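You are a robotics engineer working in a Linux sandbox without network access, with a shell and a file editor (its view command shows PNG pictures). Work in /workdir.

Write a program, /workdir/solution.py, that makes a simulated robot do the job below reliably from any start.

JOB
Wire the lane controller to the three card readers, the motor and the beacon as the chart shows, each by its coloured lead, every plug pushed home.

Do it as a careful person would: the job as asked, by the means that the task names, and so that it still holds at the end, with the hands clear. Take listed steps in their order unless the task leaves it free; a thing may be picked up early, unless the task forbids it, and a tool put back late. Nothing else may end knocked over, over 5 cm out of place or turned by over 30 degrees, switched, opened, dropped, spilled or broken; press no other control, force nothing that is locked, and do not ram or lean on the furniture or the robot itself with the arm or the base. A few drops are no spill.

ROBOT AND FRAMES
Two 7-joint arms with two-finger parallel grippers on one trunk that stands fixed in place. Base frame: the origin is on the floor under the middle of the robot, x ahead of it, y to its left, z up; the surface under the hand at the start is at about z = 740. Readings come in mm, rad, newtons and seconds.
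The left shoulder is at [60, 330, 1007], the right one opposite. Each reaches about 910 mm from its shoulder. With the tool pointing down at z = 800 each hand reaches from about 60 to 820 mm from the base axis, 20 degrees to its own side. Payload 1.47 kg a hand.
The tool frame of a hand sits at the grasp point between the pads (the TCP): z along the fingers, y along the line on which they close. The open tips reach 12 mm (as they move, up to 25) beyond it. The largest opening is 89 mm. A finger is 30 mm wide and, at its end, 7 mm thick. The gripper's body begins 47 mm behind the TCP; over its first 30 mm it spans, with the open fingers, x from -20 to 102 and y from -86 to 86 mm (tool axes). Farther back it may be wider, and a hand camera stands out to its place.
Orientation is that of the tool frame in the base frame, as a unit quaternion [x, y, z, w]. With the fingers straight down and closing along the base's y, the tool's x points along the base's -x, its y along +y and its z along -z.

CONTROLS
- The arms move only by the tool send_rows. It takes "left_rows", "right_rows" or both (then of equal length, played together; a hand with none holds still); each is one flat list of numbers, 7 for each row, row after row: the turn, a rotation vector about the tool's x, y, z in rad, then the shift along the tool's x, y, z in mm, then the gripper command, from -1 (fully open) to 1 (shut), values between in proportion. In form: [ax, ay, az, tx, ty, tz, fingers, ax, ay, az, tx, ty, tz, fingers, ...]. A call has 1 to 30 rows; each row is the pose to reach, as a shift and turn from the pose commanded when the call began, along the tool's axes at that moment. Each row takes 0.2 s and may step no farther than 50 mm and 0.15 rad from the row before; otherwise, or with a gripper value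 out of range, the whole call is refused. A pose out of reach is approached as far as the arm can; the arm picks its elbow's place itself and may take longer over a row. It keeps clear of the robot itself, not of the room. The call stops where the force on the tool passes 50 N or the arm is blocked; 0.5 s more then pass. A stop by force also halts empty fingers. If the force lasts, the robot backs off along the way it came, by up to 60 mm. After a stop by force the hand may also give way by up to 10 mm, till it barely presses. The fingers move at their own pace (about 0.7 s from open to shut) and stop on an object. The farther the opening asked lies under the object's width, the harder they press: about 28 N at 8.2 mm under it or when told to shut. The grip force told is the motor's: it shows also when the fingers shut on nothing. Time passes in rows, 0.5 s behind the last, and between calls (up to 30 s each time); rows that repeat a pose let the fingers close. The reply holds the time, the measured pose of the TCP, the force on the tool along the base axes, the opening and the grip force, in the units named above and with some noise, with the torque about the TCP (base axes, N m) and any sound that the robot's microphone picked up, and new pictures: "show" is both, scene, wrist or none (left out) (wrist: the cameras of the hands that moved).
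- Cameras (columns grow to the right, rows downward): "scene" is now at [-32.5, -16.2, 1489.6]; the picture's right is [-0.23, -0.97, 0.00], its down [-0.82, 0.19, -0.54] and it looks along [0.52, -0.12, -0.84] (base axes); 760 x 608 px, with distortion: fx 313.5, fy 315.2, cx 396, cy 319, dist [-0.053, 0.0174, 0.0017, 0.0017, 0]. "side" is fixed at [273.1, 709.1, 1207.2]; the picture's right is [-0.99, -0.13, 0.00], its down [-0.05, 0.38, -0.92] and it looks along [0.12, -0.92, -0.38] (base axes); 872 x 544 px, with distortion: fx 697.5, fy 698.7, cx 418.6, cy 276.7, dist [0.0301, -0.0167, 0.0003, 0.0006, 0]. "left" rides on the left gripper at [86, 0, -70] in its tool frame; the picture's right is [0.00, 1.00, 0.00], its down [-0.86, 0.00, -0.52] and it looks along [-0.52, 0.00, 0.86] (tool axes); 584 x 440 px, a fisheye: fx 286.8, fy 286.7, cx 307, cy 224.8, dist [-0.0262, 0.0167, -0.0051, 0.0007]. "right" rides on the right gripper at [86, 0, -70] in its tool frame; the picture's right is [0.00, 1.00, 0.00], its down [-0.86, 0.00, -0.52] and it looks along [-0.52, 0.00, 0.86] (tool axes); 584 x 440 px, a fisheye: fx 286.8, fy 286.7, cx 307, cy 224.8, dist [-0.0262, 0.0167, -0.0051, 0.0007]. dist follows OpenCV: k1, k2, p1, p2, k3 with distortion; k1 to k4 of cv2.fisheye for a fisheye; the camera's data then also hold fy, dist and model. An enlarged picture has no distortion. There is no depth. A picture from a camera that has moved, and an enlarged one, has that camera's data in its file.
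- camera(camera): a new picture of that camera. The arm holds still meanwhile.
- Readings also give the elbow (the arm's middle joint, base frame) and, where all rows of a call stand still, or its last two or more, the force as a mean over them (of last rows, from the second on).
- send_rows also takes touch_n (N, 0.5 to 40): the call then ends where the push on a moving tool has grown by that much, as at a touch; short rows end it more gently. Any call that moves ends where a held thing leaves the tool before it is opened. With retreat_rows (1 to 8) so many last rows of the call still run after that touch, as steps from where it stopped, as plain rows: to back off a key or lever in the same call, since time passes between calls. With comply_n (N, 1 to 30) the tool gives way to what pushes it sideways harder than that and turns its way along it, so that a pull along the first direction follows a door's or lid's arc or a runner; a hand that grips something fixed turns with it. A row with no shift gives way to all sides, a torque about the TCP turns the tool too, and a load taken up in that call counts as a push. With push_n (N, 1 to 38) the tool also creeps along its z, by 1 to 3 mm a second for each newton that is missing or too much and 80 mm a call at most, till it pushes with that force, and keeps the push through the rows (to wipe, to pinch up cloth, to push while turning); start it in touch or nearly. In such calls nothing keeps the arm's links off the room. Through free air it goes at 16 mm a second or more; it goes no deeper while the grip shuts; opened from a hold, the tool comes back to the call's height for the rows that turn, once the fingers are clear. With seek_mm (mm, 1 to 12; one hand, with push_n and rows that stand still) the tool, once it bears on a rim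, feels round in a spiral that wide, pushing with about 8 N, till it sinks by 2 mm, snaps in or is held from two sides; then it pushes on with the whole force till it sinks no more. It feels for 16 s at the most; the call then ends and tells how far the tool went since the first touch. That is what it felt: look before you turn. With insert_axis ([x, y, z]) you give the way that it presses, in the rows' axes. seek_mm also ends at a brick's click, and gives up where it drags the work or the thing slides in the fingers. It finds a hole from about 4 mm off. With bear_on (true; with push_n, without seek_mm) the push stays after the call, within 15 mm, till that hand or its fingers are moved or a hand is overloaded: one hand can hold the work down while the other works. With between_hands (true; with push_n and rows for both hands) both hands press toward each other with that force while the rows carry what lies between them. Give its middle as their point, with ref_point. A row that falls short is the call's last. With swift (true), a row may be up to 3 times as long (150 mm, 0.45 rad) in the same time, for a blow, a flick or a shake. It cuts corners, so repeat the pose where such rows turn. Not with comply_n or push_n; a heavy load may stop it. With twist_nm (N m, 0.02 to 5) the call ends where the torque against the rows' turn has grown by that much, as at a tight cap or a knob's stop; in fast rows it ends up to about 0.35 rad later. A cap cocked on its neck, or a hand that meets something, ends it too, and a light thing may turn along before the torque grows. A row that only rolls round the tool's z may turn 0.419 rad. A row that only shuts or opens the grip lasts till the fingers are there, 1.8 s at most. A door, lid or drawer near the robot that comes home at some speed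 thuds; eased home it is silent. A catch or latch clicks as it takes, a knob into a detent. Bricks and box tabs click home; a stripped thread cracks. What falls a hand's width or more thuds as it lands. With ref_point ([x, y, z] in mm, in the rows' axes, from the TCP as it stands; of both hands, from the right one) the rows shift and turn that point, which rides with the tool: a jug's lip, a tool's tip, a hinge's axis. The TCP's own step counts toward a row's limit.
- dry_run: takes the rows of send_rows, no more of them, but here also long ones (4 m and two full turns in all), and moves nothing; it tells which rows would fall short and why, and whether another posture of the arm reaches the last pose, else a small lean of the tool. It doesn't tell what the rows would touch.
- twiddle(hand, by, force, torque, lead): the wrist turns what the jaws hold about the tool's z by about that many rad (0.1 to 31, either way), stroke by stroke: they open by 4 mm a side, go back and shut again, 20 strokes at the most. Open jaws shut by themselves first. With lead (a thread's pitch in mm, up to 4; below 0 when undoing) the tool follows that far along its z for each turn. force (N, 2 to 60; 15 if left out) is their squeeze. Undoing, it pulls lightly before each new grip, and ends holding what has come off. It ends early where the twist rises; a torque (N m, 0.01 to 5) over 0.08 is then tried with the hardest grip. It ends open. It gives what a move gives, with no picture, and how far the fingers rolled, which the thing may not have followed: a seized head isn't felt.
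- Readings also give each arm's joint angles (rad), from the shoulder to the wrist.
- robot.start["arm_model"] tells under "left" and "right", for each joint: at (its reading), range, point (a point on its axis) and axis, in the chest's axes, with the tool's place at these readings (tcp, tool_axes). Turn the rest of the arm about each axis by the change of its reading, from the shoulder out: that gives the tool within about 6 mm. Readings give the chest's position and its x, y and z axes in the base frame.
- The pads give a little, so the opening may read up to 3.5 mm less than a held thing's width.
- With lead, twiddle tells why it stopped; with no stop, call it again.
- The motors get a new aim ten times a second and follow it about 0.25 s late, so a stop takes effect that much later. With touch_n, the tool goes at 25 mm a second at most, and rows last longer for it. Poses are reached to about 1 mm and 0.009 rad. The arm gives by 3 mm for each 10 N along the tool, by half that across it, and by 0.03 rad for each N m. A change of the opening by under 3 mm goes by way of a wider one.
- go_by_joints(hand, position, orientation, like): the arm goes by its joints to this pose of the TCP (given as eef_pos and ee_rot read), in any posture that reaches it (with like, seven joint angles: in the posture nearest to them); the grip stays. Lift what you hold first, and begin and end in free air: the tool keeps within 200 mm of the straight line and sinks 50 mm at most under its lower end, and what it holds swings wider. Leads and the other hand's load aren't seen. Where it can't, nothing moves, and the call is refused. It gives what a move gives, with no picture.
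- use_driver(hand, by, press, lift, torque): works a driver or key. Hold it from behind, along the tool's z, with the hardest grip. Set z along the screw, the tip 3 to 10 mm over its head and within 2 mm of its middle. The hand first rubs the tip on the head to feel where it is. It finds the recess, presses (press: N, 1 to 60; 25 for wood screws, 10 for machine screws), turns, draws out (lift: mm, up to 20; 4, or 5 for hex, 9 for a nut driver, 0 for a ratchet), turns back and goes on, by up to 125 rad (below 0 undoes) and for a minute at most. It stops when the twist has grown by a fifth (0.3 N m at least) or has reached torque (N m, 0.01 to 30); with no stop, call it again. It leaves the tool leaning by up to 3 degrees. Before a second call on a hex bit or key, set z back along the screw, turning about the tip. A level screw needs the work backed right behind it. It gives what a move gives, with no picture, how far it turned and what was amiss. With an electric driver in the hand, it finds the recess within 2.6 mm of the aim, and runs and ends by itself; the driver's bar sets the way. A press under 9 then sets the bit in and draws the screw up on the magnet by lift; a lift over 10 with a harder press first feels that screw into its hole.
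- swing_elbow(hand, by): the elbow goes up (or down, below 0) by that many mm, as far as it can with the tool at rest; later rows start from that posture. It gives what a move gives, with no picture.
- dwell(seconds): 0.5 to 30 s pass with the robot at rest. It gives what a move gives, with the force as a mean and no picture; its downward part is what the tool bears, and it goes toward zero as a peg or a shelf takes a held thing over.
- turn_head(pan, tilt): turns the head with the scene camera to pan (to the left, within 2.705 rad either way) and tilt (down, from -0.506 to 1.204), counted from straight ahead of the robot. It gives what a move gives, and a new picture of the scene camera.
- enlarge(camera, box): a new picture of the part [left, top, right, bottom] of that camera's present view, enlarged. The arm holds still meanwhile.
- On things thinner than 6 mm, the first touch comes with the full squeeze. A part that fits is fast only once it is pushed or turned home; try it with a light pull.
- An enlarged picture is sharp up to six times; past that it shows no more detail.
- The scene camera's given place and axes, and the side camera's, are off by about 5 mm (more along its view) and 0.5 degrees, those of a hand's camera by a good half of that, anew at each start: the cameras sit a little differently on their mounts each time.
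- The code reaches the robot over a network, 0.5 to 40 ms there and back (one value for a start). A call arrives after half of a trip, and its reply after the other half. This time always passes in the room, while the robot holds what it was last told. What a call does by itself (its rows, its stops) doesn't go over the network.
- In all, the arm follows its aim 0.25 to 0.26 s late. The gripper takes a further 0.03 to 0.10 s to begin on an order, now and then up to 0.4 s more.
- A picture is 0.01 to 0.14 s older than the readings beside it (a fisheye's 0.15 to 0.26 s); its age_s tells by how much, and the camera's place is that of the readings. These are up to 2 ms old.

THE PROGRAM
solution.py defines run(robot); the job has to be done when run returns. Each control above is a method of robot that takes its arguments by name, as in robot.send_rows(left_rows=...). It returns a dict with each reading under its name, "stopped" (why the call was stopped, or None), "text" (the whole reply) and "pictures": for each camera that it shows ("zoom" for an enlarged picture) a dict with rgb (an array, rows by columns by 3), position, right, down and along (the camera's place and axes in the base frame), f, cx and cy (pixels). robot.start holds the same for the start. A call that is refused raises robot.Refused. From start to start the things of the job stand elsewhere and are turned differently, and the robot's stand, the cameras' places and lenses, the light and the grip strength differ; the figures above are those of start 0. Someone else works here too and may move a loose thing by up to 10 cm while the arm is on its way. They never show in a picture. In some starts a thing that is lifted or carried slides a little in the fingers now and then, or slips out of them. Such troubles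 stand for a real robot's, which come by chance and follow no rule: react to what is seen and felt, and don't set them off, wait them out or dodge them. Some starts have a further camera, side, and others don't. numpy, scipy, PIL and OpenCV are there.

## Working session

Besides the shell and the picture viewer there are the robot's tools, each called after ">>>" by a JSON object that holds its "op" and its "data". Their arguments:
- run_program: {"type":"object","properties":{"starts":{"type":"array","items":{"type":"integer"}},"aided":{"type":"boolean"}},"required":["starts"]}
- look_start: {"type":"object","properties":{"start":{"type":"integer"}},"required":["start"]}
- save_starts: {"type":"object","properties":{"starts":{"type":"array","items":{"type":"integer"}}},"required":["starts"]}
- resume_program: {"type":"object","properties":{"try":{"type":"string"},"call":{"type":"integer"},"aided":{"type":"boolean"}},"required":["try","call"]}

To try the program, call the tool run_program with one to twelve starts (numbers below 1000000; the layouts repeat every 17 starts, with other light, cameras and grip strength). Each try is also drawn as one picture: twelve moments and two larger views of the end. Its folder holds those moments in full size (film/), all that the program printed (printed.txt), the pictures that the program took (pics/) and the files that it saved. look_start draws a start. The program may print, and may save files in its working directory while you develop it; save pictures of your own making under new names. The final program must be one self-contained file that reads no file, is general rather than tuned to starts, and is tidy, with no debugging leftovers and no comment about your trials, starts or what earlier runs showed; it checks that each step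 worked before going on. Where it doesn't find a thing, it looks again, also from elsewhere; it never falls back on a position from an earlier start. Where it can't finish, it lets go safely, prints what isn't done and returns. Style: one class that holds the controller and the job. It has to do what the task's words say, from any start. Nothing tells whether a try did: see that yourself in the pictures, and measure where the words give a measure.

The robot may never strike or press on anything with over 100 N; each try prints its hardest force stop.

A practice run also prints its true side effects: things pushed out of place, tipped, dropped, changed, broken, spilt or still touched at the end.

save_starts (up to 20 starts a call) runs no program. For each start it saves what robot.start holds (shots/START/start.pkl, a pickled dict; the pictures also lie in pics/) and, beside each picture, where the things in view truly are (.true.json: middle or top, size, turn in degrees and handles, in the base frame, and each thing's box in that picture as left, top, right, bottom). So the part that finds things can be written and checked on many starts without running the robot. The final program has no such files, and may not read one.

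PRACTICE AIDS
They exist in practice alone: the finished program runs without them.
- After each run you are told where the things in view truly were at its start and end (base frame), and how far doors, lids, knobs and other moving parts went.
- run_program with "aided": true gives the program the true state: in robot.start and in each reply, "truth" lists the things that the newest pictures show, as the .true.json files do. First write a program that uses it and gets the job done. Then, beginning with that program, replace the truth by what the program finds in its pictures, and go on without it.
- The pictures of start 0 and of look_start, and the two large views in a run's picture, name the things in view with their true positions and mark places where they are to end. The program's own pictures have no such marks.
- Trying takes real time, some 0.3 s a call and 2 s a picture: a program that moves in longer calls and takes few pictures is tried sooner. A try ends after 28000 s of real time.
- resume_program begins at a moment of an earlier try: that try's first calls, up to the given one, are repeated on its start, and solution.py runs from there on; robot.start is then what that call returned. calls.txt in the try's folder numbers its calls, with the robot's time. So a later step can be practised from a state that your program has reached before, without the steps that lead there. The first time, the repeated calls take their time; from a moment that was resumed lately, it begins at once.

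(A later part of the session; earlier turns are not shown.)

```bash
cd /workdir && ls && wc -l src/*.py && cat build.sh && cat src/a_head.py src/b_motion.py
```

```text
build.sh
dev
log.txt
pics
runs
shots
solution.py
src
src_v1
src_v2
src_v3
start0
v
  225 src/a_head.py
  148 src/b_motion.py
  190 src/c_look.py
   48 src/d_chart.py
  139 src/e_plugs.py
  195 src/f_hands.py
  244 src/g_job.py
   75 src/z_debug.py
   30 src/z_exp.py
    4 src/z_final.py
   44 src/z_test1.py
 1342 total
#!/bin/bash
cd /workdir; cat src/[a-g]_*.py src/${1:-z_debug}.py > solution.py; python3 -c "import solution"
"""Wires the lane controller to the readers, the motor and the beacon as the chart shows.

The robot measures the sockets, reads the chart, and then goes step by step: it looks over the
table, wires the handiest plug or tows one by its lead to where it can be taken, and looks again,
till every plug is seen to be home.

Lengths are in mm and angles in rad. A hand pose is [x, y, z, yaw, lean, roll]: at zero angles the
fingers point down and close along y; lean tips them toward the heading yaw, and roll turns the
hand about that heading. A plug pose is [x, y, z, yaw, pitch, roll] of the middle of its body.
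"""
from contextlib import suppress
from functools import cache
from itertools import combinations, islice, permutations, product
from types import SimpleNamespace as Record

import cv2
import numpy as np
from scipy.optimize import least_squares, linear_sum_assignment
from scipy.spatial.distance import cdist
from scipy.spatial.transform import Rotation

HANDS = ("left", "right")
SIDE = {"left": 1, "right": -1}
UP = np.array([0.0, 0.0, 1.0])
TABLE = 740.0
TRANSIT = TABLE + 165
FULL_OPENING = 88.7
WORK_OPENING = 24.0
FINGER_LENGTH = 24.5
FINGER_HALF_WIDTH = 15.0

SOCKET_COUNT = 10
SOCKET_HEIGHT = 40.0
HOLES = {"flat": (13.4, 9.4), "round": (6.8, 6.8)}
PLUGS = {"flat": Record(body=(14.0, 8.0, 7.0), rounding=2.0, pin=(13.0, 6.0, 4.0)),
         "round": Record(body=(14.0, 7.0, 7.0), rounding=4.2, pin=(10.0, 2.7, 2.7))}
RELIEF_LENGTH = 10.0
LEAD_REACH = 440
HUES = {"red": 358, "orange": 22, "yellow": 50, "green": 138, "blue": 222}

# How far each value of a plug's pose may be off a first guess, by the way that the plug is borne.
LYING = np.array([8, 8, 0, 0.3, 0, 0])
PROPPED = np.array([8, 8, 4, 0.3, 0.15, 0])
HELD = np.array([8, 8, 0, 0.3, 0.15, 0])

TRACE_STEP = 6
MOST_STEPS = 45


class Trouble(Exception):
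    """A step didn't work out."""


def unit(vector):
    return vector / np.linalg.norm(vector, axis=-1, keepdims=True)


def wrap(angle):
    return (angle + np.pi) % (2 * np.pi) - np.pi


def heading(yaw):
    return np.stack([np.cos(yaw), np.sin(yaw), np.zeros_like(yaw)], axis=-1)


def shifted(pose, way):
    return np.concatenate([pose[:3] + way, pose[3:]])


def raised(pose, rise):
    return shifted(pose, rise * UP)


def apart(one, other):
    return np.linalg.norm(one[:3] - other[:3])


def gaps(points, others):
    """The level distance from each of some points to the nearest of some others."""
    points = np.asarray(points)
    nearest = cdist(points[..., :2].reshape(-1, 2), np.asarray(others)[:, :2]).min(axis=1, initial=1000)
    return nearest.reshape(points.shape[:-1])


def cheapest(steps):
    """The step with the lowest cost among some steps and Nones, if there is any."""
    return min(filter(None, steps), key=lambda step: step.cost, default=None)


def footprint(place, yaw, alongs, acrosses):
    """A level table of points round a place: the points, and how far each is along and across a heading."""
    along, across = np.meshgrid(alongs, acrosses)
    return place + along[..., None] * heading(yaw) + across[..., None] * heading(yaw + np.pi / 2), along, across


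def tool_axes(pose):
    """The tool's axes, as columns, at a hand pose."""
    yaw, lean, roll = pose[3:]
    return Rotation.from_euler("ZXY", [yaw, roll + np.pi, lean]).as_matrix()


@cache
def gripper_outline():
    """Points on the outside of a gripper and its camera, in the tool's axes."""
    half = WORK_OPENING / 2
    profile = np.array([[15, half + 7, 24.5], [15, half + 8, 17], [15, half + 14, 15], [15, half + 17, -15],
                        [10, half + 51, -42], [28, 52, -47], [40, 42, -150]])
    side = np.vstack([np.linspace(one, other, 6) for one, other in zip(profile, profile[1:])])
    camera = list(product((72, 90, 108), (-15, 15), (-66,)))
    return np.vstack([side * [x, y, 1] for x, y in product((-1, 1), repeat=2)] + [camera])


def plug_axes(pose):
    """A plug's axes, as columns: toward its pin, to its left and up."""
    return Rotation.from_euler("ZYX", pose[3:]).as_matrix()


@cache
def plug_parts(kind):
    """The corners of a plug's body, strain relief and pin, in its own axes."""
    shape = PLUGS[kind]
    signs = np.array(list(product((-1, 1), repeat=3)))
    bulges = unit(np.array(list(product((0, 1), repeat=3))[1:]))
    body = np.vstack([signs * (shape.body - shape.rounding * (1 - bulge)) for bulge in bulges])
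    ring = np.array([[0, np.cos(angle), np.sin(angle)] for angle in np.arange(8) * np.pi / 4])
    relief = np.vstack([ring * 4.0 - [shape.body[0], 0, 0], ring * 2.6 - [shape.body[0] + RELIEF_LENGTH, 0, 0]])
    pin = np.array(list(product((shape.body[0], shape.body[0] + shape.pin[0]), (-1, 1), (-1, 1)))) * [1, *shape.pin[1:]]
    return body, relief, pin


def inside(corners, pixels, blur):
    """How far each pixel is inside the convex outline of some corners, from 0 to 1."""
    outline = corners[cv2.convexHull(corners.astype(np.float32), returnPoints=False)[:, 0]]
    normals = unit((np.roll(outline, -1, axis=0) - outline)[:, ::-1] * [1, -1] + 1e-12)
    beyond = (pixels @ normals.T - (outline * normals).sum(axis=1)).max(axis=1)
    return 0.5 - 0.5 * np.tanh(beyond / blur)


def project(view, points):
    """Where points of the base frame lie in an enlarged picture."""
    local = (points - view.place) @ view.axes
    return view.centre + view.f * local[..., :2] / np.maximum(local[..., 2:], 1e-3)


def drop(view, points, height):
    """Moves points along their lines of sight to a height."""
    rays = points - view.place
    return view.place + rays * (height - view.place[2]) / rays[..., 2:]


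def sheet(middle, right, down, width, height, grain):
    """A plane grid round a point; its frame takes [column, row, 1] to the base frame."""
    corner = middle - right * width / 2 - down * height / 2
    return Record(frame=np.column_stack([right * grain, down * grain, corner]), grain=grain,
                  size=(int(width / grain), int(height / grain)))


def on_sheet(grid, cells):
    """The points of the base frame at some columns and rows of a grid."""
    return cells @ grid.frame[:, :2].T + grid.frame[:, 2]


def flatten(view, image, grid):
    """An image of that view as it falls on a plane grid."""
    lens = np.array([[view.f, 0, view.centre[0]], [0, view.f, view.centre[1]], [0, 0, 1]])
    warp = lens @ view.axes.T @ (grid.frame - np.outer(view.place, [0, 0, 1]))
    return cv2.warpPerspective(image, warp, grid.size, flags=cv2.WARP_INVERSE_MAP | cv2.INTER_LINEAR)


def blobs(mask, least=5, most=np.inf):
    """Yields the columns and rows of each connected part of a mask, unless it meets the border."""
    count, labels, stats, _ = cv2.connectedComponentsWithStats(mask.astype(np.uint8))
    for label in range(1, count):
        left, top, width, height, area = stats[label]
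        if least < area < most and 0 < left < mask.shape[1] - width and 0 < top < mask.shape[0] - height:
            rows, columns = np.nonzero(labels[top:top + height, left:left + width] == label)
            yield np.column_stack([columns + left, rows + top])


def colours(rgb):
    """For each lead's colour, how surely each pixel shows it, from 0 to 1.

    A sheen pales a colour, so a pale patch near a strong one counts in full. Glare turns orange to
    yellow as well, so pale yellow in the midst of orange counts as orange. White glare has no colour.
    """
    some = rgb[::4, ::4].reshape(-1, 3)
    ground = np.median(some[some.sum(axis=1) >= np.median(some.sum(axis=1))], axis=0)
    hue, saturation, value = cv2.split(cv2.cvtColor((rgb / ground).astype(np.float32), cv2.COLOR_RGB2HSV))
    glare = rgb.max(axis=2) > 248
    saturation[rgb.min(axis=2) > 228] = 0
    strength = (np.clip((saturation - np.where(glare, 0.12, 0.22)) / 0.2, 0, 1)
                * np.clip((saturation * value - 0.06) / 0.08, 0, 1)).astype(np.float32)
    offsets = np.abs((np.arange(361) - np.reshape(list(HUES.values()), (-1, 1)) + 180) % 360 - 180)
    nearest = np.where(offsets.min(axis=0) < 35, offsets.argmin(axis=0), -1)[hue.astype(int)]
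    pale = (cv2.erode(saturation, np.ones((7, 7))) > 0.14) & (value > 0.7)
    shares = {}
    for index, colour in enumerate(HUES):
        near = cv2.blur(strength * (nearest == index) * (saturation > 0.45), (81, 81)) > 0.02
        shares[colour] = np.maximum(strength, pale & near) * (nearest == index)
    amid_orange = cv2.blur((shares["orange"] - shares["yellow"]) * saturation ** 4, (41, 41)) > 0
    paled = shares["yellow"] * (glare & amid_orange & (saturation < 0.5))
    return {**shares, "orange": shares["orange"] + paled, "yellow": shares["yellow"] - paled}


def lettering(grey):
    """The light lettering that stands free in a picture, in a standard size."""
    grey = cv2.normalize(grey, None, 0, 255, cv2.NORM_MINMAX, cv2.CV_8U)
    level, _ = cv2.threshold(grey, 0, 255, cv2.THRESH_OTSU)
    letters = list(blobs(grey > level, 25))
    if not letters:
        return np.zeros((24, 120), np.float32)
    tallest = max(np.ptp(letter[:, 1]) for letter in letters)
    left, top, width, height = cv2.boundingRect(
        np.vstack([letter for letter in letters if np.ptp(letter[:, 1]) > 0.6 * tallest]).astype(np.int32))
    word = cv2.resize(grey[top:top + height, left:left + width].astype(np.float32), (120, 24))
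    return cv2.GaussianBlur(word, (0, 0), 1.5)


def alike(word, other):
    """How like two letterings are, up to 1; their ends, where a number stands, count for half."""
    if not (word.any() and other.any()):
        return 0.0
    return np.mean([cv2.matchTemplate(word[:, first:], other[:, first:], cv2.TM_CCOEFF_NORMED) for first in (0, 98)])


class Wirer:
    """Controls the robot and does the job."""

    def __init__(self, robot):
        self.robot = robot
        self.reading = robot.start
        self.opening = dict.fromkeys(HANDS, FULL_OPENING)
        self.lenses = dict(robot.start["pictures"])
        self.mounts = {camera: np.zeros(6) for camera in ("scene", *HANDS)}
        self.shoulders = {hand: np.add(robot.start["chest position"], robot.start["arm_model"][hand]["point"][0])
                          for hand in HANDS}
        self.eyes = {}
        for hand in HANDS:
            place, axes = self.tool(hand)
            lens = self.lenses[hand]
            self.eyes[hand] = ((lens["position"] - place) @ axes, axes.T @ self.axes_of(lens))
        self.parked = set()
        self.row_yaw, self.row_middle = 0.0, None
        self.sockets = []
        self.wiring = {}
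        self.overview = []
        self.held = None
        self.setbacks = []
        self.standing = []

    # ---- Moving

    def call(self, control, **arguments):
        """Uses a control of the robot and keeps its readings."""
        reply = getattr(self.robot, control)(**arguments)
        self.reading = {**self.reading, **reply}
        return reply

    def tool(self, hand):
        """The measured place and axes of a tool."""
        return (np.array(self.reading[f"{hand}_eef_pos"], float),
                Rotation.from_quat(self.reading[f"{hand}_ee_rot"]).as_matrix())

    def bearing(self, hand, place):
        """The heading from a shoulder to a place; the wrist turns half a turn either way from it."""
        way = place[:2] - self.shoulders[hand][:2]
        return np.arctan2(way[1], way[0])

    def unwound(self, hand, pose):
        """The same pose with its yaw within the wrist's range."""
        pose = np.array(pose, float)
        bearing = self.bearing(hand, pose)
        pose[3] = bearing + wrap(pose[3] - bearing)
        return pose

    def pose(self, hand):
        """The measured pose of a hand."""
        place, axes = self.tool(hand)
        yaw, roll, lean = Rotation.from_matrix(axes * [1, -1, -1]).as_euler("ZXY")
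        return self.unwound(hand, [*place, yaw, -lean, roll])

    def reaches(self, hand, pose):
        """Whether a pose is well within the reach of an arm and the range of its wrist."""
        along = tool_axes(pose)[:, 2]
        way = pose[:3] - 247 * along - self.shoulders[hand]
        stretch = np.hypot(way @ along, np.linalg.norm(np.cross(way, along)) - 76)
        return 170 < stretch < 632 and abs(wrap(pose[3] - self.bearing(hand, pose))) < 2.85

    def rows(self, hand, poses):
        """The rows that lead from the measured pose through some poses."""
        place, axes = self.tool(hand)
        fingers = 1 - 2 * self.opening[hand] / FULL_OPENING
        rows = [[*Rotation.from_matrix(axes.T @ tool_axes(pose)).as_rotvec(), *((pose[:3] - place) @ axes), fingers]
                for pose in poses]
        return {f"{hand}_rows": np.ravel(rows).tolist()}

    def move(self, hand, *goals, step=35.0, turn=0.12, rest=2, **options):
        """Moves a hand along straight lines through some poses. False if it was stopped or fell short."""
        self.parked.discard(hand)
        path = [self.pose(hand)]
        for goal in goals:
            change = self.unwound(hand, goal) - path[-1]
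            count = int(max(np.linalg.norm(change[:3]) / step, np.abs(change[3:]).sum() / turn)) + 1
            path.extend(path[-1] + np.outer(np.arange(1, count + 1) / count, change))
        path = path[1:] + path[-1:] * rest
        for part in np.array_split(path, -(-len(path) // 28)):
            stopped = self.call("send_rows", **self.rows(hand, part), **options)["stopped"]
            miss = self.pose(hand) - part[-1]
            if stopped or np.linalg.norm(miss[:3]) > 8 or np.abs(wrap(miss[3:])).max() > 0.05:
                return False
        return True

    def reach(self, hand, *goals, **options):
        """Moves a hand through some poses and makes sure that it got there."""
        if not self.move(hand, *goals, **options):
            raise Trouble(f"the {hand} hand {'was stopped' if self.reading['stopped'] else 'fell short'}")

    def ease(self, hand, *goals):
        """Takes a hand gently and exactly through some poses nearby, unless something is in the way."""
        *way, goal = goals
        if self.move(hand, *way, raised(goal, 1), step=4, touch_n=5) or self.pose(hand)[2] < goal[2] + 2:
            self.move(hand, goal)
        if apart(self.pose(hand), goal) > 2.5 or np.linalg.norm(self.reading[f"{hand}_force"]) > 7:
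            raise Trouble(f"the {hand} hand met something")

    def set_fingers(self, hand, opening):
        """Opens or shuts a hand and gives the opening that it then has."""
        self.opening[hand] = opening
        self.move(hand, self.pose(hand), rest=3)
        return self.reading[f"{hand}_width"]

    def swing(self, hand, pose):
        """Takes a hand by its joints to a pose in free air, with the elbow up, where it keeps off the walls."""
        self.parked.discard(hand)
        bearing = self.bearing(hand, pose)
        self.call("go_by_joints", hand=hand, position=pose[:3].tolist(),
                  orientation=Rotation.from_matrix(tool_axes(pose)).as_quat().tolist(),
                  like=[-SIDE[hand] * bearing, 0.2, 0, 1.6, 0, 1.3, SIDE[hand] * wrap(pose[3] - bearing)])

    def travel(self, hand, pose):
        """Lifts an empty hand and takes it to a pose high over the table, in stages if it can't in one."""
        here = self.pose(hand)
        if here[2] < TRANSIT - 15:
            self.move(hand, raised(here, 30), self.over(hand, here), rest=0)
        for stages in (1, 2, 4):
            with suppress(self.robot.Refused):
                for stage in np.linspace(self.pose(hand), self.unwound(hand, pose), stages + 1)[1:]:
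                    self.swing(hand, stage)
                return
        self.move(hand, pose)

    def over(self, hand, pose):
        """Where a hand travels to and from a pose: higher, and a little toward its shoulder."""
        return shifted(pose, max(TRANSIT - pose[2], 0) * UP - 30 * heading(self.bearing(hand, pose)))

    def park(self, hand):
        """Takes an empty hand up and to its own side, out of the scene camera's view."""
        if hand not in self.parked:
            self.travel(hand, np.array([300, SIDE[hand] * 460, TABLE + 280, 0, 0, 0]))
            self.parked.add(hand)

    def stand_clear(self):
        """Parks both hands."""
        for hand in HANDS:
            self.park(hand)

    def approach(self, hand, pose):
        """Brings an empty hand to a pose above the table, with the other one out of its way."""
        self.park(HANDS[1 - HANDS.index(hand)])
        here = self.pose(hand)
        if apart(here, pose) > 140 or np.abs(wrap(here[3:] - pose[3:])).max() > 0.3:
            self.travel(hand, self.over(hand, pose))
        self.reach(hand, pose, rest=3)
```

```bash
cd /workdir && cat src/e_plugs.py
```

```text
    # ---- Plugs

    @staticmethod
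    def outline(view, kind, pose, pixels, blur):
        """How much of the coloured part of a plug at a pose each of some pixels shows."""
        axes = plug_axes(pose)
        body, relief, pin = (inside(project(view, pose[:3] + part @ axes.T), pixels, blur) for part in plug_parts(kind))
        pin_in_front = (view.place - pose[:3]) @ axes[:, 0] > PLUGS[kind].body[0]
        return np.maximum(body, relief) * (1 - pin * pin_in_front)

    @staticmethod
    def shares(view, colour):
        """How much each pixel of a view shows a lead's colour, another lead's, and anything at all."""
        if not view.shares:
            each = colours(view.rgb)
            leads = sum(each.values())
            view.shares = {name: cv2.merge([own, leads - own, np.ones_like(own)]) for name, own in each.items()}
        return view.shares[colour]

    def sample(self, views, colour, points):
        """How much any of some views shows a lead's colour, and that of other leads, at a table of points."""
        seen = np.max([cv2.remap(self.shares(view, colour), project(view, points).astype(np.float32), None,
                                 cv2.INTER_LINEAR) for view in views], axis=0)
        return seen[..., 0], seen[..., 1]

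    def patch(self, view, colour, place, grain):
        """The pixels round a place, how much they show a lead's colour, and which no other lead hides."""
        sight = unit(place - view.place)
        across = unit(np.cross(sight, view.axes[:, 1]))
        fine = sheet(place, across, np.cross(sight, across), 60, 60, grain / 3)
        shares = cv2.blur(flatten(view, self.shares(view, colour), fine), (3, 3))[1::3, 1::3].reshape(-1, 3)
        points = on_sheet(fine, np.indices(fine.size).T[1::3, 1::3].reshape(-1, 2))
        own, other, seen = shares.T
        return Record(view=view, pixels=project(view, points), own=own, known=(seen > 0.99) & (other < 0.15),
                      scale=view.f / ((place - view.place) @ view.axes[:, 2]))

    def fit_plug(self, views, colour, guess, doubt, grains):
        """Fits a plug's outline to pictures, from a guess with a doubt for each of its six values."""
        kind, pose, free = self.wiring[colour][0].kind, np.array(guess, float), np.flatnonzero(doubt)

        def drawn(patch, blur, part=slice(None)):
            return self.outline(patch.view, kind, pose, patch.pixels[part], blur * patch.scale)

        def misses(changes, patches, grain):
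            pose[free] = guess[free] + changes * doubt[free]
            return np.concatenate([changes * 0.5] + [drawn(patch, 0.8 * grain, patch.near) - patch.own[patch.near]
                                                     for patch in patches])

        changes = np.zeros(len(free))
        for grain in grains:
            patches = [self.patch(view, colour, pose[:3], grain) for view in views]
            for patch in patches:
                patch.near = patch.known & (drawn(patch, 3 * grain) > 0.05)
            changes = least_squares(misses, changes, args=(patches, grain), ftol=1e-3, max_nfev=15).x
            pose[free] = guess[free] + changes * doubt[free]
        fits = []
        for patch in patches:
            model, near = drawn(patch, 0.8 * grain), patch.known & (drawn(patch, 3) > 0.1)
            fits.append(np.minimum(model, patch.own)[near].sum() / (np.maximum(model, patch.own)[near].sum() + 1e-6))
        return Record(colour=colour, kind=kind, pose=pose, fit=min(fits), socket=None, covered=False, flanked=False)

    def fit_either_way(self, views, colour, guess, doubt, grains):
        """Fits a plug as it was guessed and turned about, and gives the better fit."""
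        fits = (self.fit_plug(views, colour, guess + [0, 0, 0, turn, 0, 0], doubt, grains) for turn in (0, np.pi))
        return max(fits, key=lambda plug: plug.fit)

    def find_plugs(self, view, colour, grid):
        """The plugs of a colour that lie on a level grid in front of the sockets, the clearest first."""
        own, other, _ = cv2.split((flatten(view, self.shares(view, colour), grid) > 0.4).astype(np.uint8))
        disc = cv2.getStructuringElement(cv2.MORPH_ELLIPSE, (int(9 / grid.grain) | 1,) * 2)
        thickness = cv2.distanceTransform(own | cv2.morphologyEx(own, cv2.MORPH_CLOSE, disc) & other, cv2.DIST_L2, 5)
        kind, plugs = self.wiring[colour][0].kind, []
        for _ in range(8):
            _, most, _, peak = cv2.minMaxLoc(thickness)
            if most * grid.grain < 5:
                break
            core = np.argwhere(thickness > most - 1.5 / grid.grain)[:, ::-1]
            cell = core[np.linalg.norm(core - peak, axis=1) * grid.grain < 16].mean(axis=0)
            cv2.circle(thickness, np.round(cell).astype(int), int(13 / grid.grain), 0, -1)
            place = on_sheet(grid, cell)
            if self.depth(place) > 0:
                continue
            patch = self.patch(view, colour, place, 1.5)
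            worth = (patch.own - 0.5) * patch.known
            guesses = [np.array([*place, yaw, 0, 0]) for yaw in np.arange(16) * np.pi / 8]
            best = max(guesses, key=lambda pose: self.outline(view, kind, pose, patch.pixels, patch.scale) @ worth)
            rough = self.fit_either_way([view], colour, best, LYING, (1.5,))
            plug = self.fit_plug([view], colour, rough.pose, LYING, (0.9,))
            new = all(apart(plug.pose, known.pose) > 11 for known in plugs)
            if new and plug.fit > 0.6 and self.depth(plug.pose[:3]) < -6:
                plugs.append(plug)
        return sorted(plugs, key=lambda plug: -plug.fit)

    def trace(self, plug, length):
        """Follows a lead from the tail of a plug, also under other leads; gives rows of x, y, z and heading."""
        tail = plug.pose[:3] - heading(plug.pose[3]) * (PLUGS[plug.kind].body[0] + RELIEF_LENGTH)
        kinks, turns = np.linspace(-2.4, 2.4, 7), np.linspace(-0.48, 0.48, 13)
        courses = np.array([[[*tail[:2], TABLE + 3, plug.pose[3] + np.pi + kink]] for kink in kinks])
        scores = -2 * np.abs(kinks)
        for _ in range(length // TRACE_STEP):
            yaws = courses[:, -1, 3:] + turns
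            places = courses[:, -1:, :3] + TRACE_STEP * heading(yaws)
            own, other = np.mean([self.sample(self.overview, plug.colour, places + shift * heading(yaws + np.pi / 2))
                                  for shift in (-1.5, 0, 1.5)], axis=0)
            gains = np.ravel(scores[:, None] + own + 0.6 * other - 2 * turns ** 2)
            ends, order = np.dstack([places, yaws]).reshape(-1, 4), np.argsort(-gains)
            _, distinct = np.unique(np.round(ends[order] / [2, 2, 1, 0.2]), axis=0, return_index=True)
            kept = order[np.sort(distinct)[:300]]
            courses, scores = np.hstack([courses[kept // len(turns)], ends[kept, None]]), gains[kept]
        return courses[0, 1:]

    def far_end(self, plug):
        """A stand-in for the unseen plug at the other end of a lead, where that lead is last seen."""
        course = self.trace(plug, LEAD_REACH)
        own, _ = self.sample(self.overview, plug.colour, course[None, :, :3])
        x, y, _, yaw = course[np.flatnonzero(own > 0.5).max(initial=0)]
        return Record(colour=plug.colour, kind=plug.kind, pose=np.array([x, y, TABLE + 7, yaw, 0, 0]),
                      socket=None, covered=True, flanked=True)

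    def note_leads(self, view, plug):
        """Notes whether a lead covers a plug, and how much flanks it, left and right, where the fingers come down."""
        points, along, across = footprint(plug.pose[:3], plug.pose[3], np.arange(-21, 23), np.arange(-27, 28))
        own, other = self.sample([view], plug.colour, points)
        own = own * (self.outline(view, plug.kind, plug.pose, project(view, points).reshape(-1, 2),
                                  view.f / apart(view.place, plug.pose)).reshape(own.shape) < 0.02)
        on_top = np.abs(across) <= np.where(np.abs(along) < 14, 6, 2)
        flanks = [(side * across > 6) & (along < 12) for side in (1, -1)]
        plug.covered = ((other[on_top] > 0.5).sum() > 10
                        or min((own[flank & (np.abs(across) < 21)] > 0.5).sum() for flank in flanks) > 12)
        plug.flanks = np.array([((own + other)[flank] > 0.5).sum() for flank in flanks])
        plug.flanked = plug.flanks.max() > 6

    def pinch_crowding(self, views, colour, spot, yaw, span):
        """The area of leads where fingers would come down at a spot of a lead, other than that stretch of it."""
        points, _, _ = footprint(spot[:3], yaw, np.arange(14 - span, span + 4), np.arange(-span, span + 1))
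        own, other = self.sample(views, colour, points)
        along, across = ((points - spot[:3]) @ heading(spot[3] + turn) for turn in (0, np.pi / 2))
        return int((own * (np.abs(across) > 5 + along ** 2 / 35) + other > 0.5).sum())
```

```bash
cd /workdir && cat src/f_hands.py
```

```text
    # ---- Grips

    def clears_boxes(self, pose, margin=5):
        """Whether a gripper at a pose keeps off the boxes, the things on them, the chart and the wired plugs."""
        points = pose[:3] + gripper_outline() @ tool_axes(pose).T
        depth, height = self.depth(points) + margin, points[:, 2] - TABLE
        taken = [self.side(socket.place) for socket in self.sockets if socket.wired]
        in_line = (np.abs(self.side(points)[:, None] - taken) < 11).any(axis=1)
        return not ((depth > -45) & (height < 50) & in_line | (depth > 0) & (height < 73)
                    | (depth > 11) & (height < 108) | (depth > 113)).any()

    def can_take(self, hand, grip, margin=5):
        """Whether a hand can look at a grip and then take it, with a margin to the boxes."""
        return (self.reaches(hand, grip) and self.reaches(hand, self.hover_pose(grip, 40))
                and self.clears_boxes(grip, margin))

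    def hover_pose(self, grip, back):
        """A pose above a grip and so far back from it; a higher one where the boxes are near."""
        pose = shifted(grip, 62 * UP - back * heading(grip[3]))
        if not all(self.clears_boxes(shifted(pose, way * heading(grip[3]))) for way in (0, back / 2, back)):
            pose[2] = max(pose[2], TABLE + 145)
        return pose

    @staticmethod
    def hold_for(plug, lean):
        """A grip a little behind a plug's front. The fingertips stay off the table, and above a flanking lead."""
        clearance = 4.4 if plug.flanked and lean < 0.3 else 2.2
        ahead = FINGER_HALF_WIDTH * np.cos(lean) + FINGER_LENGTH * np.sin(lean) - 10
        below = FINGER_LENGTH * np.cos(lean) + FINGER_HALF_WIDTH * np.sin(lean) + clearance - PLUGS[plug.kind].body[2]
        return Record(lean=lean, offset=np.array([ahead, 0, -below]) @ tool_axes([0, 0, 0, 0, lean, 0]))

    @staticmethod
    def hand_at(plug_pose, hold):
        """The pose of a hand that has a plug at some pose."""
        pose = np.array([*plug_pose[:4], hold.lean - plug_pose[4], 0])
        return shifted(pose, -tool_axes(pose) @ hold.offset)

    @staticmethod
    def pinch_at(place, yaw, lean, roll=0.0):
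        """The pose of a hand that has the lowest corners of its pads over a place, just off the table."""
        axes = tool_axes([*place, yaw, lean, roll])
        x, y, _ = place - axes @ [3 - FINGER_HALF_WIDTH, 0, FINGER_LENGTH]
        return np.array([x, y, TABLE + 1.1 - (gripper_outline() @ axes[2]).min(), yaw, lean, roll])

    def hold_on(self, hand, plug_pose):
        """The grip that a hand has on a plug at some pose, which the pads keep in their middle."""
        pose = self.pose(hand)
        return Record(lean=pose[4] + plug_pose[4], offset=(plug_pose[:3] - pose[:3]) @ tool_axes(pose) * [1, 0, 1])

    def held_pose(self):
        """The pose of the plug that is held."""
        pose, hold = self.pose(self.held.hand), self.held.hold
        return np.array([*(pose[:3] + tool_axes(pose) @ hold.offset), pose[3], hold.lean - pose[4], 0])

    def seat(self, socket, back=0.0, up=0.0):
        """The pose of a plug that is home in a socket, or so far back and up from there."""
        place = self.around(socket.place, [-PLUGS[socket.kind].body[0] - back], [0], [up])[0]
        return np.array([*place, self.row_yaw, 0, 0])

    # ---- Handling

    def hover(self, hand, grip, back, place, span):
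        """Looks at a place with a hand that stands above a grip and so far back from it, if it reaches there."""
        self.opening[hand] = WORK_OPENING
        pose = self.hover_pose(grip, back)
        self.approach(hand, pose if self.reaches(hand, pose) else self.hover_pose(grip, min(back, 40)))
        return self.look(hand, self.around(place, [-span, span], [-span, span], [0]))

    def lower(self, hand, grip):
        """Lowers a hovering hand to a grip."""
        if not self.clears_boxes(grip, 2):
            raise Trouble(f"the {hand} hand has no room there")
        self.reach(hand, raised(grip, self.pose(hand)[2] - grip[2]), raised(grip, 22))
        self.ease(hand, grip)

    def let_go(self, hand):
        """Opens a hand a little and draws it back along its fingers."""
        self.held = None
        self.set_fingers(hand, WORK_OPENING)
        self.move(hand, shifted(self.pose(hand), -35 * self.tool(hand)[1][:, 2]), step=12, rest=0)

    def inspect(self, hand, plug, lean):
        """Measures a plug with a hand's camera: from above, and from the front unless it is in a socket."""
        hold = self.hold_for(plug, lean)
        views = [self.hover(hand, self.hand_at(plug.pose, hold), 100, plug.pose[:3], 70)]
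        found = self.find_plugs(views[0], plug.colour, sheet(plug.pose[:3], *self.row_axes[:2], 140, 140, 0.7))
        seen = min(found, key=lambda other: apart(other.pose, plug.pose), default=None)
        if seen is None or apart(seen.pose, plug.pose) > 30:
            raise Trouble(f"a {plug.colour} plug isn't where it was seen")
        if not plug.socket:
            views.append(self.hover(hand, self.hand_at(seen.pose, hold), 0, seen.pose[:3], 40))
            seen = self.fit_either_way(views, plug.colour, seen.pose, PROPPED, (1.5, 0.6))
            if abs(wrap(seen.pose[3] - self.pose(hand)[3])) > 1:
                self.approach(hand, self.hover_pose(self.hand_at(seen.pose, hold), 0))
            if not TABLE + 4 < seen.pose[2] < TABLE + 25:
                raise Trouble(f"a {plug.colour} plug doesn't lie on the table")
            if seen.pose[2] < TABLE + 10.5:
                seen.pose[[2, 4]] = TABLE + 7, 0
        self.note_leads(views[0], seen)
        return seen

    def pick(self, step):
        """Takes a plug by its body. The fingers first close just short of it, to feel for a lead between them."""
        hand, plug = step.hand, self.inspect(step.hand, step.plug, step.lean)
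        if plug.covered:
            raise Trouble(f"a lead lies across a {plug.colour} plug")
        _, broad, narrow = 2 * np.array(PLUGS[plug.kind].body)
        aside = ((WORK_OPENING - broad) / 2 - 2.2) * (plug.flanks[1] - plug.flanks[0]) / (plug.flanks.sum() + 6)
        beside = shifted(plug.pose, aside * plug_axes(plug.pose)[:, 1])
        self.lower(hand, self.hand_at(beside, self.hold_for(plug, step.lean)))
        if plug.flanked and self.set_fingers(hand, broad + 1) > broad + 2:
            raise Trouble(f"a lead lies against a {plug.colour} plug")
        width = self.set_fingers(hand, 0)
        if abs(width - narrow) < min(abs(width - broad), 1.0):
            self.standing.append(plug.pose)
            raise Trouble(f"a {plug.colour} plug stands on its narrow side")
        if abs(width - broad) > 1.5:
            raise Trouble(f"the {hand} hand didn't get hold of a {plug.colour} plug")
        origin = self.seat(step.socket, 130, 7 - SOCKET_HEIGHT) if step.plug.socket else plug.pose
        self.held = Record(hand=hand, colour=plug.colour, hold=self.hold_on(hand, plug.pose), origin=origin)

    def carry(self, plug_pose):
        """Lifts the held plug over the wired ones and brings it to a pose, without tugging at its lead."""
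        start, end = (np.array([*pose[:2], TABLE + 68, pose[3], 0, 0]) for pose in (self.held_pose(), plug_pose))
        clear = [shifted(pose, -max(self.depth(pose[:3]) + 60, 0) * self.row_axes[0]) for pose in (start, end)]
        way = [self.hand_at(pose, self.held.hold) for pose in (start, *clear, end, plug_pose)]
        tug = 5 + 2 * min(self.setbacks_at(self.held.origin), 3)
        self.reach(self.held.hand, *way, step=12, turn=0.1, touch_n=tug)

    def check_hold(self):
        """Looks whether the held plug has its bare pin ahead. A small slide in the fingers is allowed for."""
        hand, pose = self.held.hand, self.held_pose()
        view = self.look(hand, self.around(pose[:3], [-30, 30], [-30, 30], [0]))
        seen = self.fit_plug([view], self.held.colour, pose, HELD, (1.5, 0.6))
        slide = (seen.pose[:3] - pose[:3]) @ heading(pose[3])
        pin, _, _ = footprint(seen.pose[:3], seen.pose[3], np.arange(17, 23), [-1, 0, 1])
        if seen.fit < 0.45 or not -3.5 < slide < 9 or self.sample([view], seen.colour, pin)[0].mean() > 0.5:
            raise Trouble(f"the {self.held.colour} plug doesn't sit right in the fingers")
        if abs(slide) > 1.5:
            self.held.hold = self.hold_on(hand, shifted(pose, slide * heading(pose[3])))

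    def push(self, socket):
        """Feels the held plug into the socket before it till it snaps, and presses it home; else draws it back."""
        hand, pin = self.held.hand, PLUGS[socket.kind].pin[0]
        for width in (4, 7):
            reply = self.call("send_rows", **self.rows(hand, [self.pose(hand)] * 30), push_n=15, seek_mm=width,
                              insert_axis=(self.row_axes[0] @ self.tool(hand)[1]).tolist())
            snapped = any(line.startswith("heard") and "snap" in line for line in reply["text"].splitlines())
            if snapped or self.depth(self.held_pose()[:3]) > self.depth(self.seat(socket, 2.5)[:3]):
                socket.pushed, socket.home = True, None
                self.move(hand, *[shifted(self.pose(hand), 4 * self.row_axes[0])] * 3, self.pose(hand))
                return
            ready = self.hand_at(self.seat(socket, pin + 4), self.held.hold)
            way = (ready[:3] - self.pose(hand)[:3]) @ self.row_axes[0]
            self.reach(hand, shifted(self.pose(hand), way * self.row_axes[0]), ready, step=4)
        raise Trouble(f"the {self.held.colour} plug didn't snap home")

    def wire(self, step):
        """Takes a plug to its socket and pushes it home. It comes down close to the face, to push leads aside."""
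        self.pick(step)
        if not step.plug.socket:
            pin = PLUGS[step.socket.kind].pin[0]
            self.carry(self.seat(step.socket, pin + 19, 24))
            self.check_hold()
            way = [self.seat(step.socket, pin + 3.5, up) for up in (18, 0)]
            self.ease(step.hand, *(self.hand_at(pose, self.held.hold) for pose in way))
        self.push(step.socket)

    def put_back(self):
        """Lays the held plug back where it lay, or else straight down."""
        try:
            self.carry(raised(self.held.origin, 1))
        except Trouble:
            pose = self.held_pose()
            pose[2] = TABLE + 8
            self.move(self.held.hand, self.hand_at(pose, self.held.hold), step=5, touch_n=5)

    def tow(self, step):
        """Pinches a lead behind a plug that can't be taken as it lies, and draws that plug to a free place."""
        hand, colour, grip = step.hand, step.plug.colour, step.pinch.grip
        eye = grip[:3] + tool_axes(grip) @ self.eyes[hand][0]
        view = self.hover(hand, grip, (eye - step.place[:3]) @ heading(grip[3]), step.place[:3], 50)
        points, _, across = footprint(step.place[:3], step.place[3], np.arange(-5, 6), np.arange(-16, 16.1, 0.5))
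        cover = np.convolve(self.sample([view], colour, points)[0].mean(axis=1), np.ones(7) / 7, "same")
        best = np.argmax(cover - 0.02 * np.abs(across[:, 0]))
        way = points[best].mean(axis=0) - step.place[:3]
        crowding = self.pinch_crowding([view], colour, shifted(step.place, way), grip[3], 20)
        if cover[best] < 0.55 or crowding > step.pinch.crowding + 10:
            raise Trouble(f"the {colour} lead doesn't lie free where it was to be pinched")
        grip = shifted(grip, way)
        self.lower(hand, grip)
        if not 1.5 < self.set_fingers(hand, 0) < 6:
            raise Trouble(f"the {hand} hand didn't get hold of the {colour} lead")
        self.reach(hand, raised(grip, 20), raised(step.landing, 20), step=8, turn=0.08, touch_n=5)
        self.move(hand, raised(step.landing, 6), step=4, touch_n=4)
```

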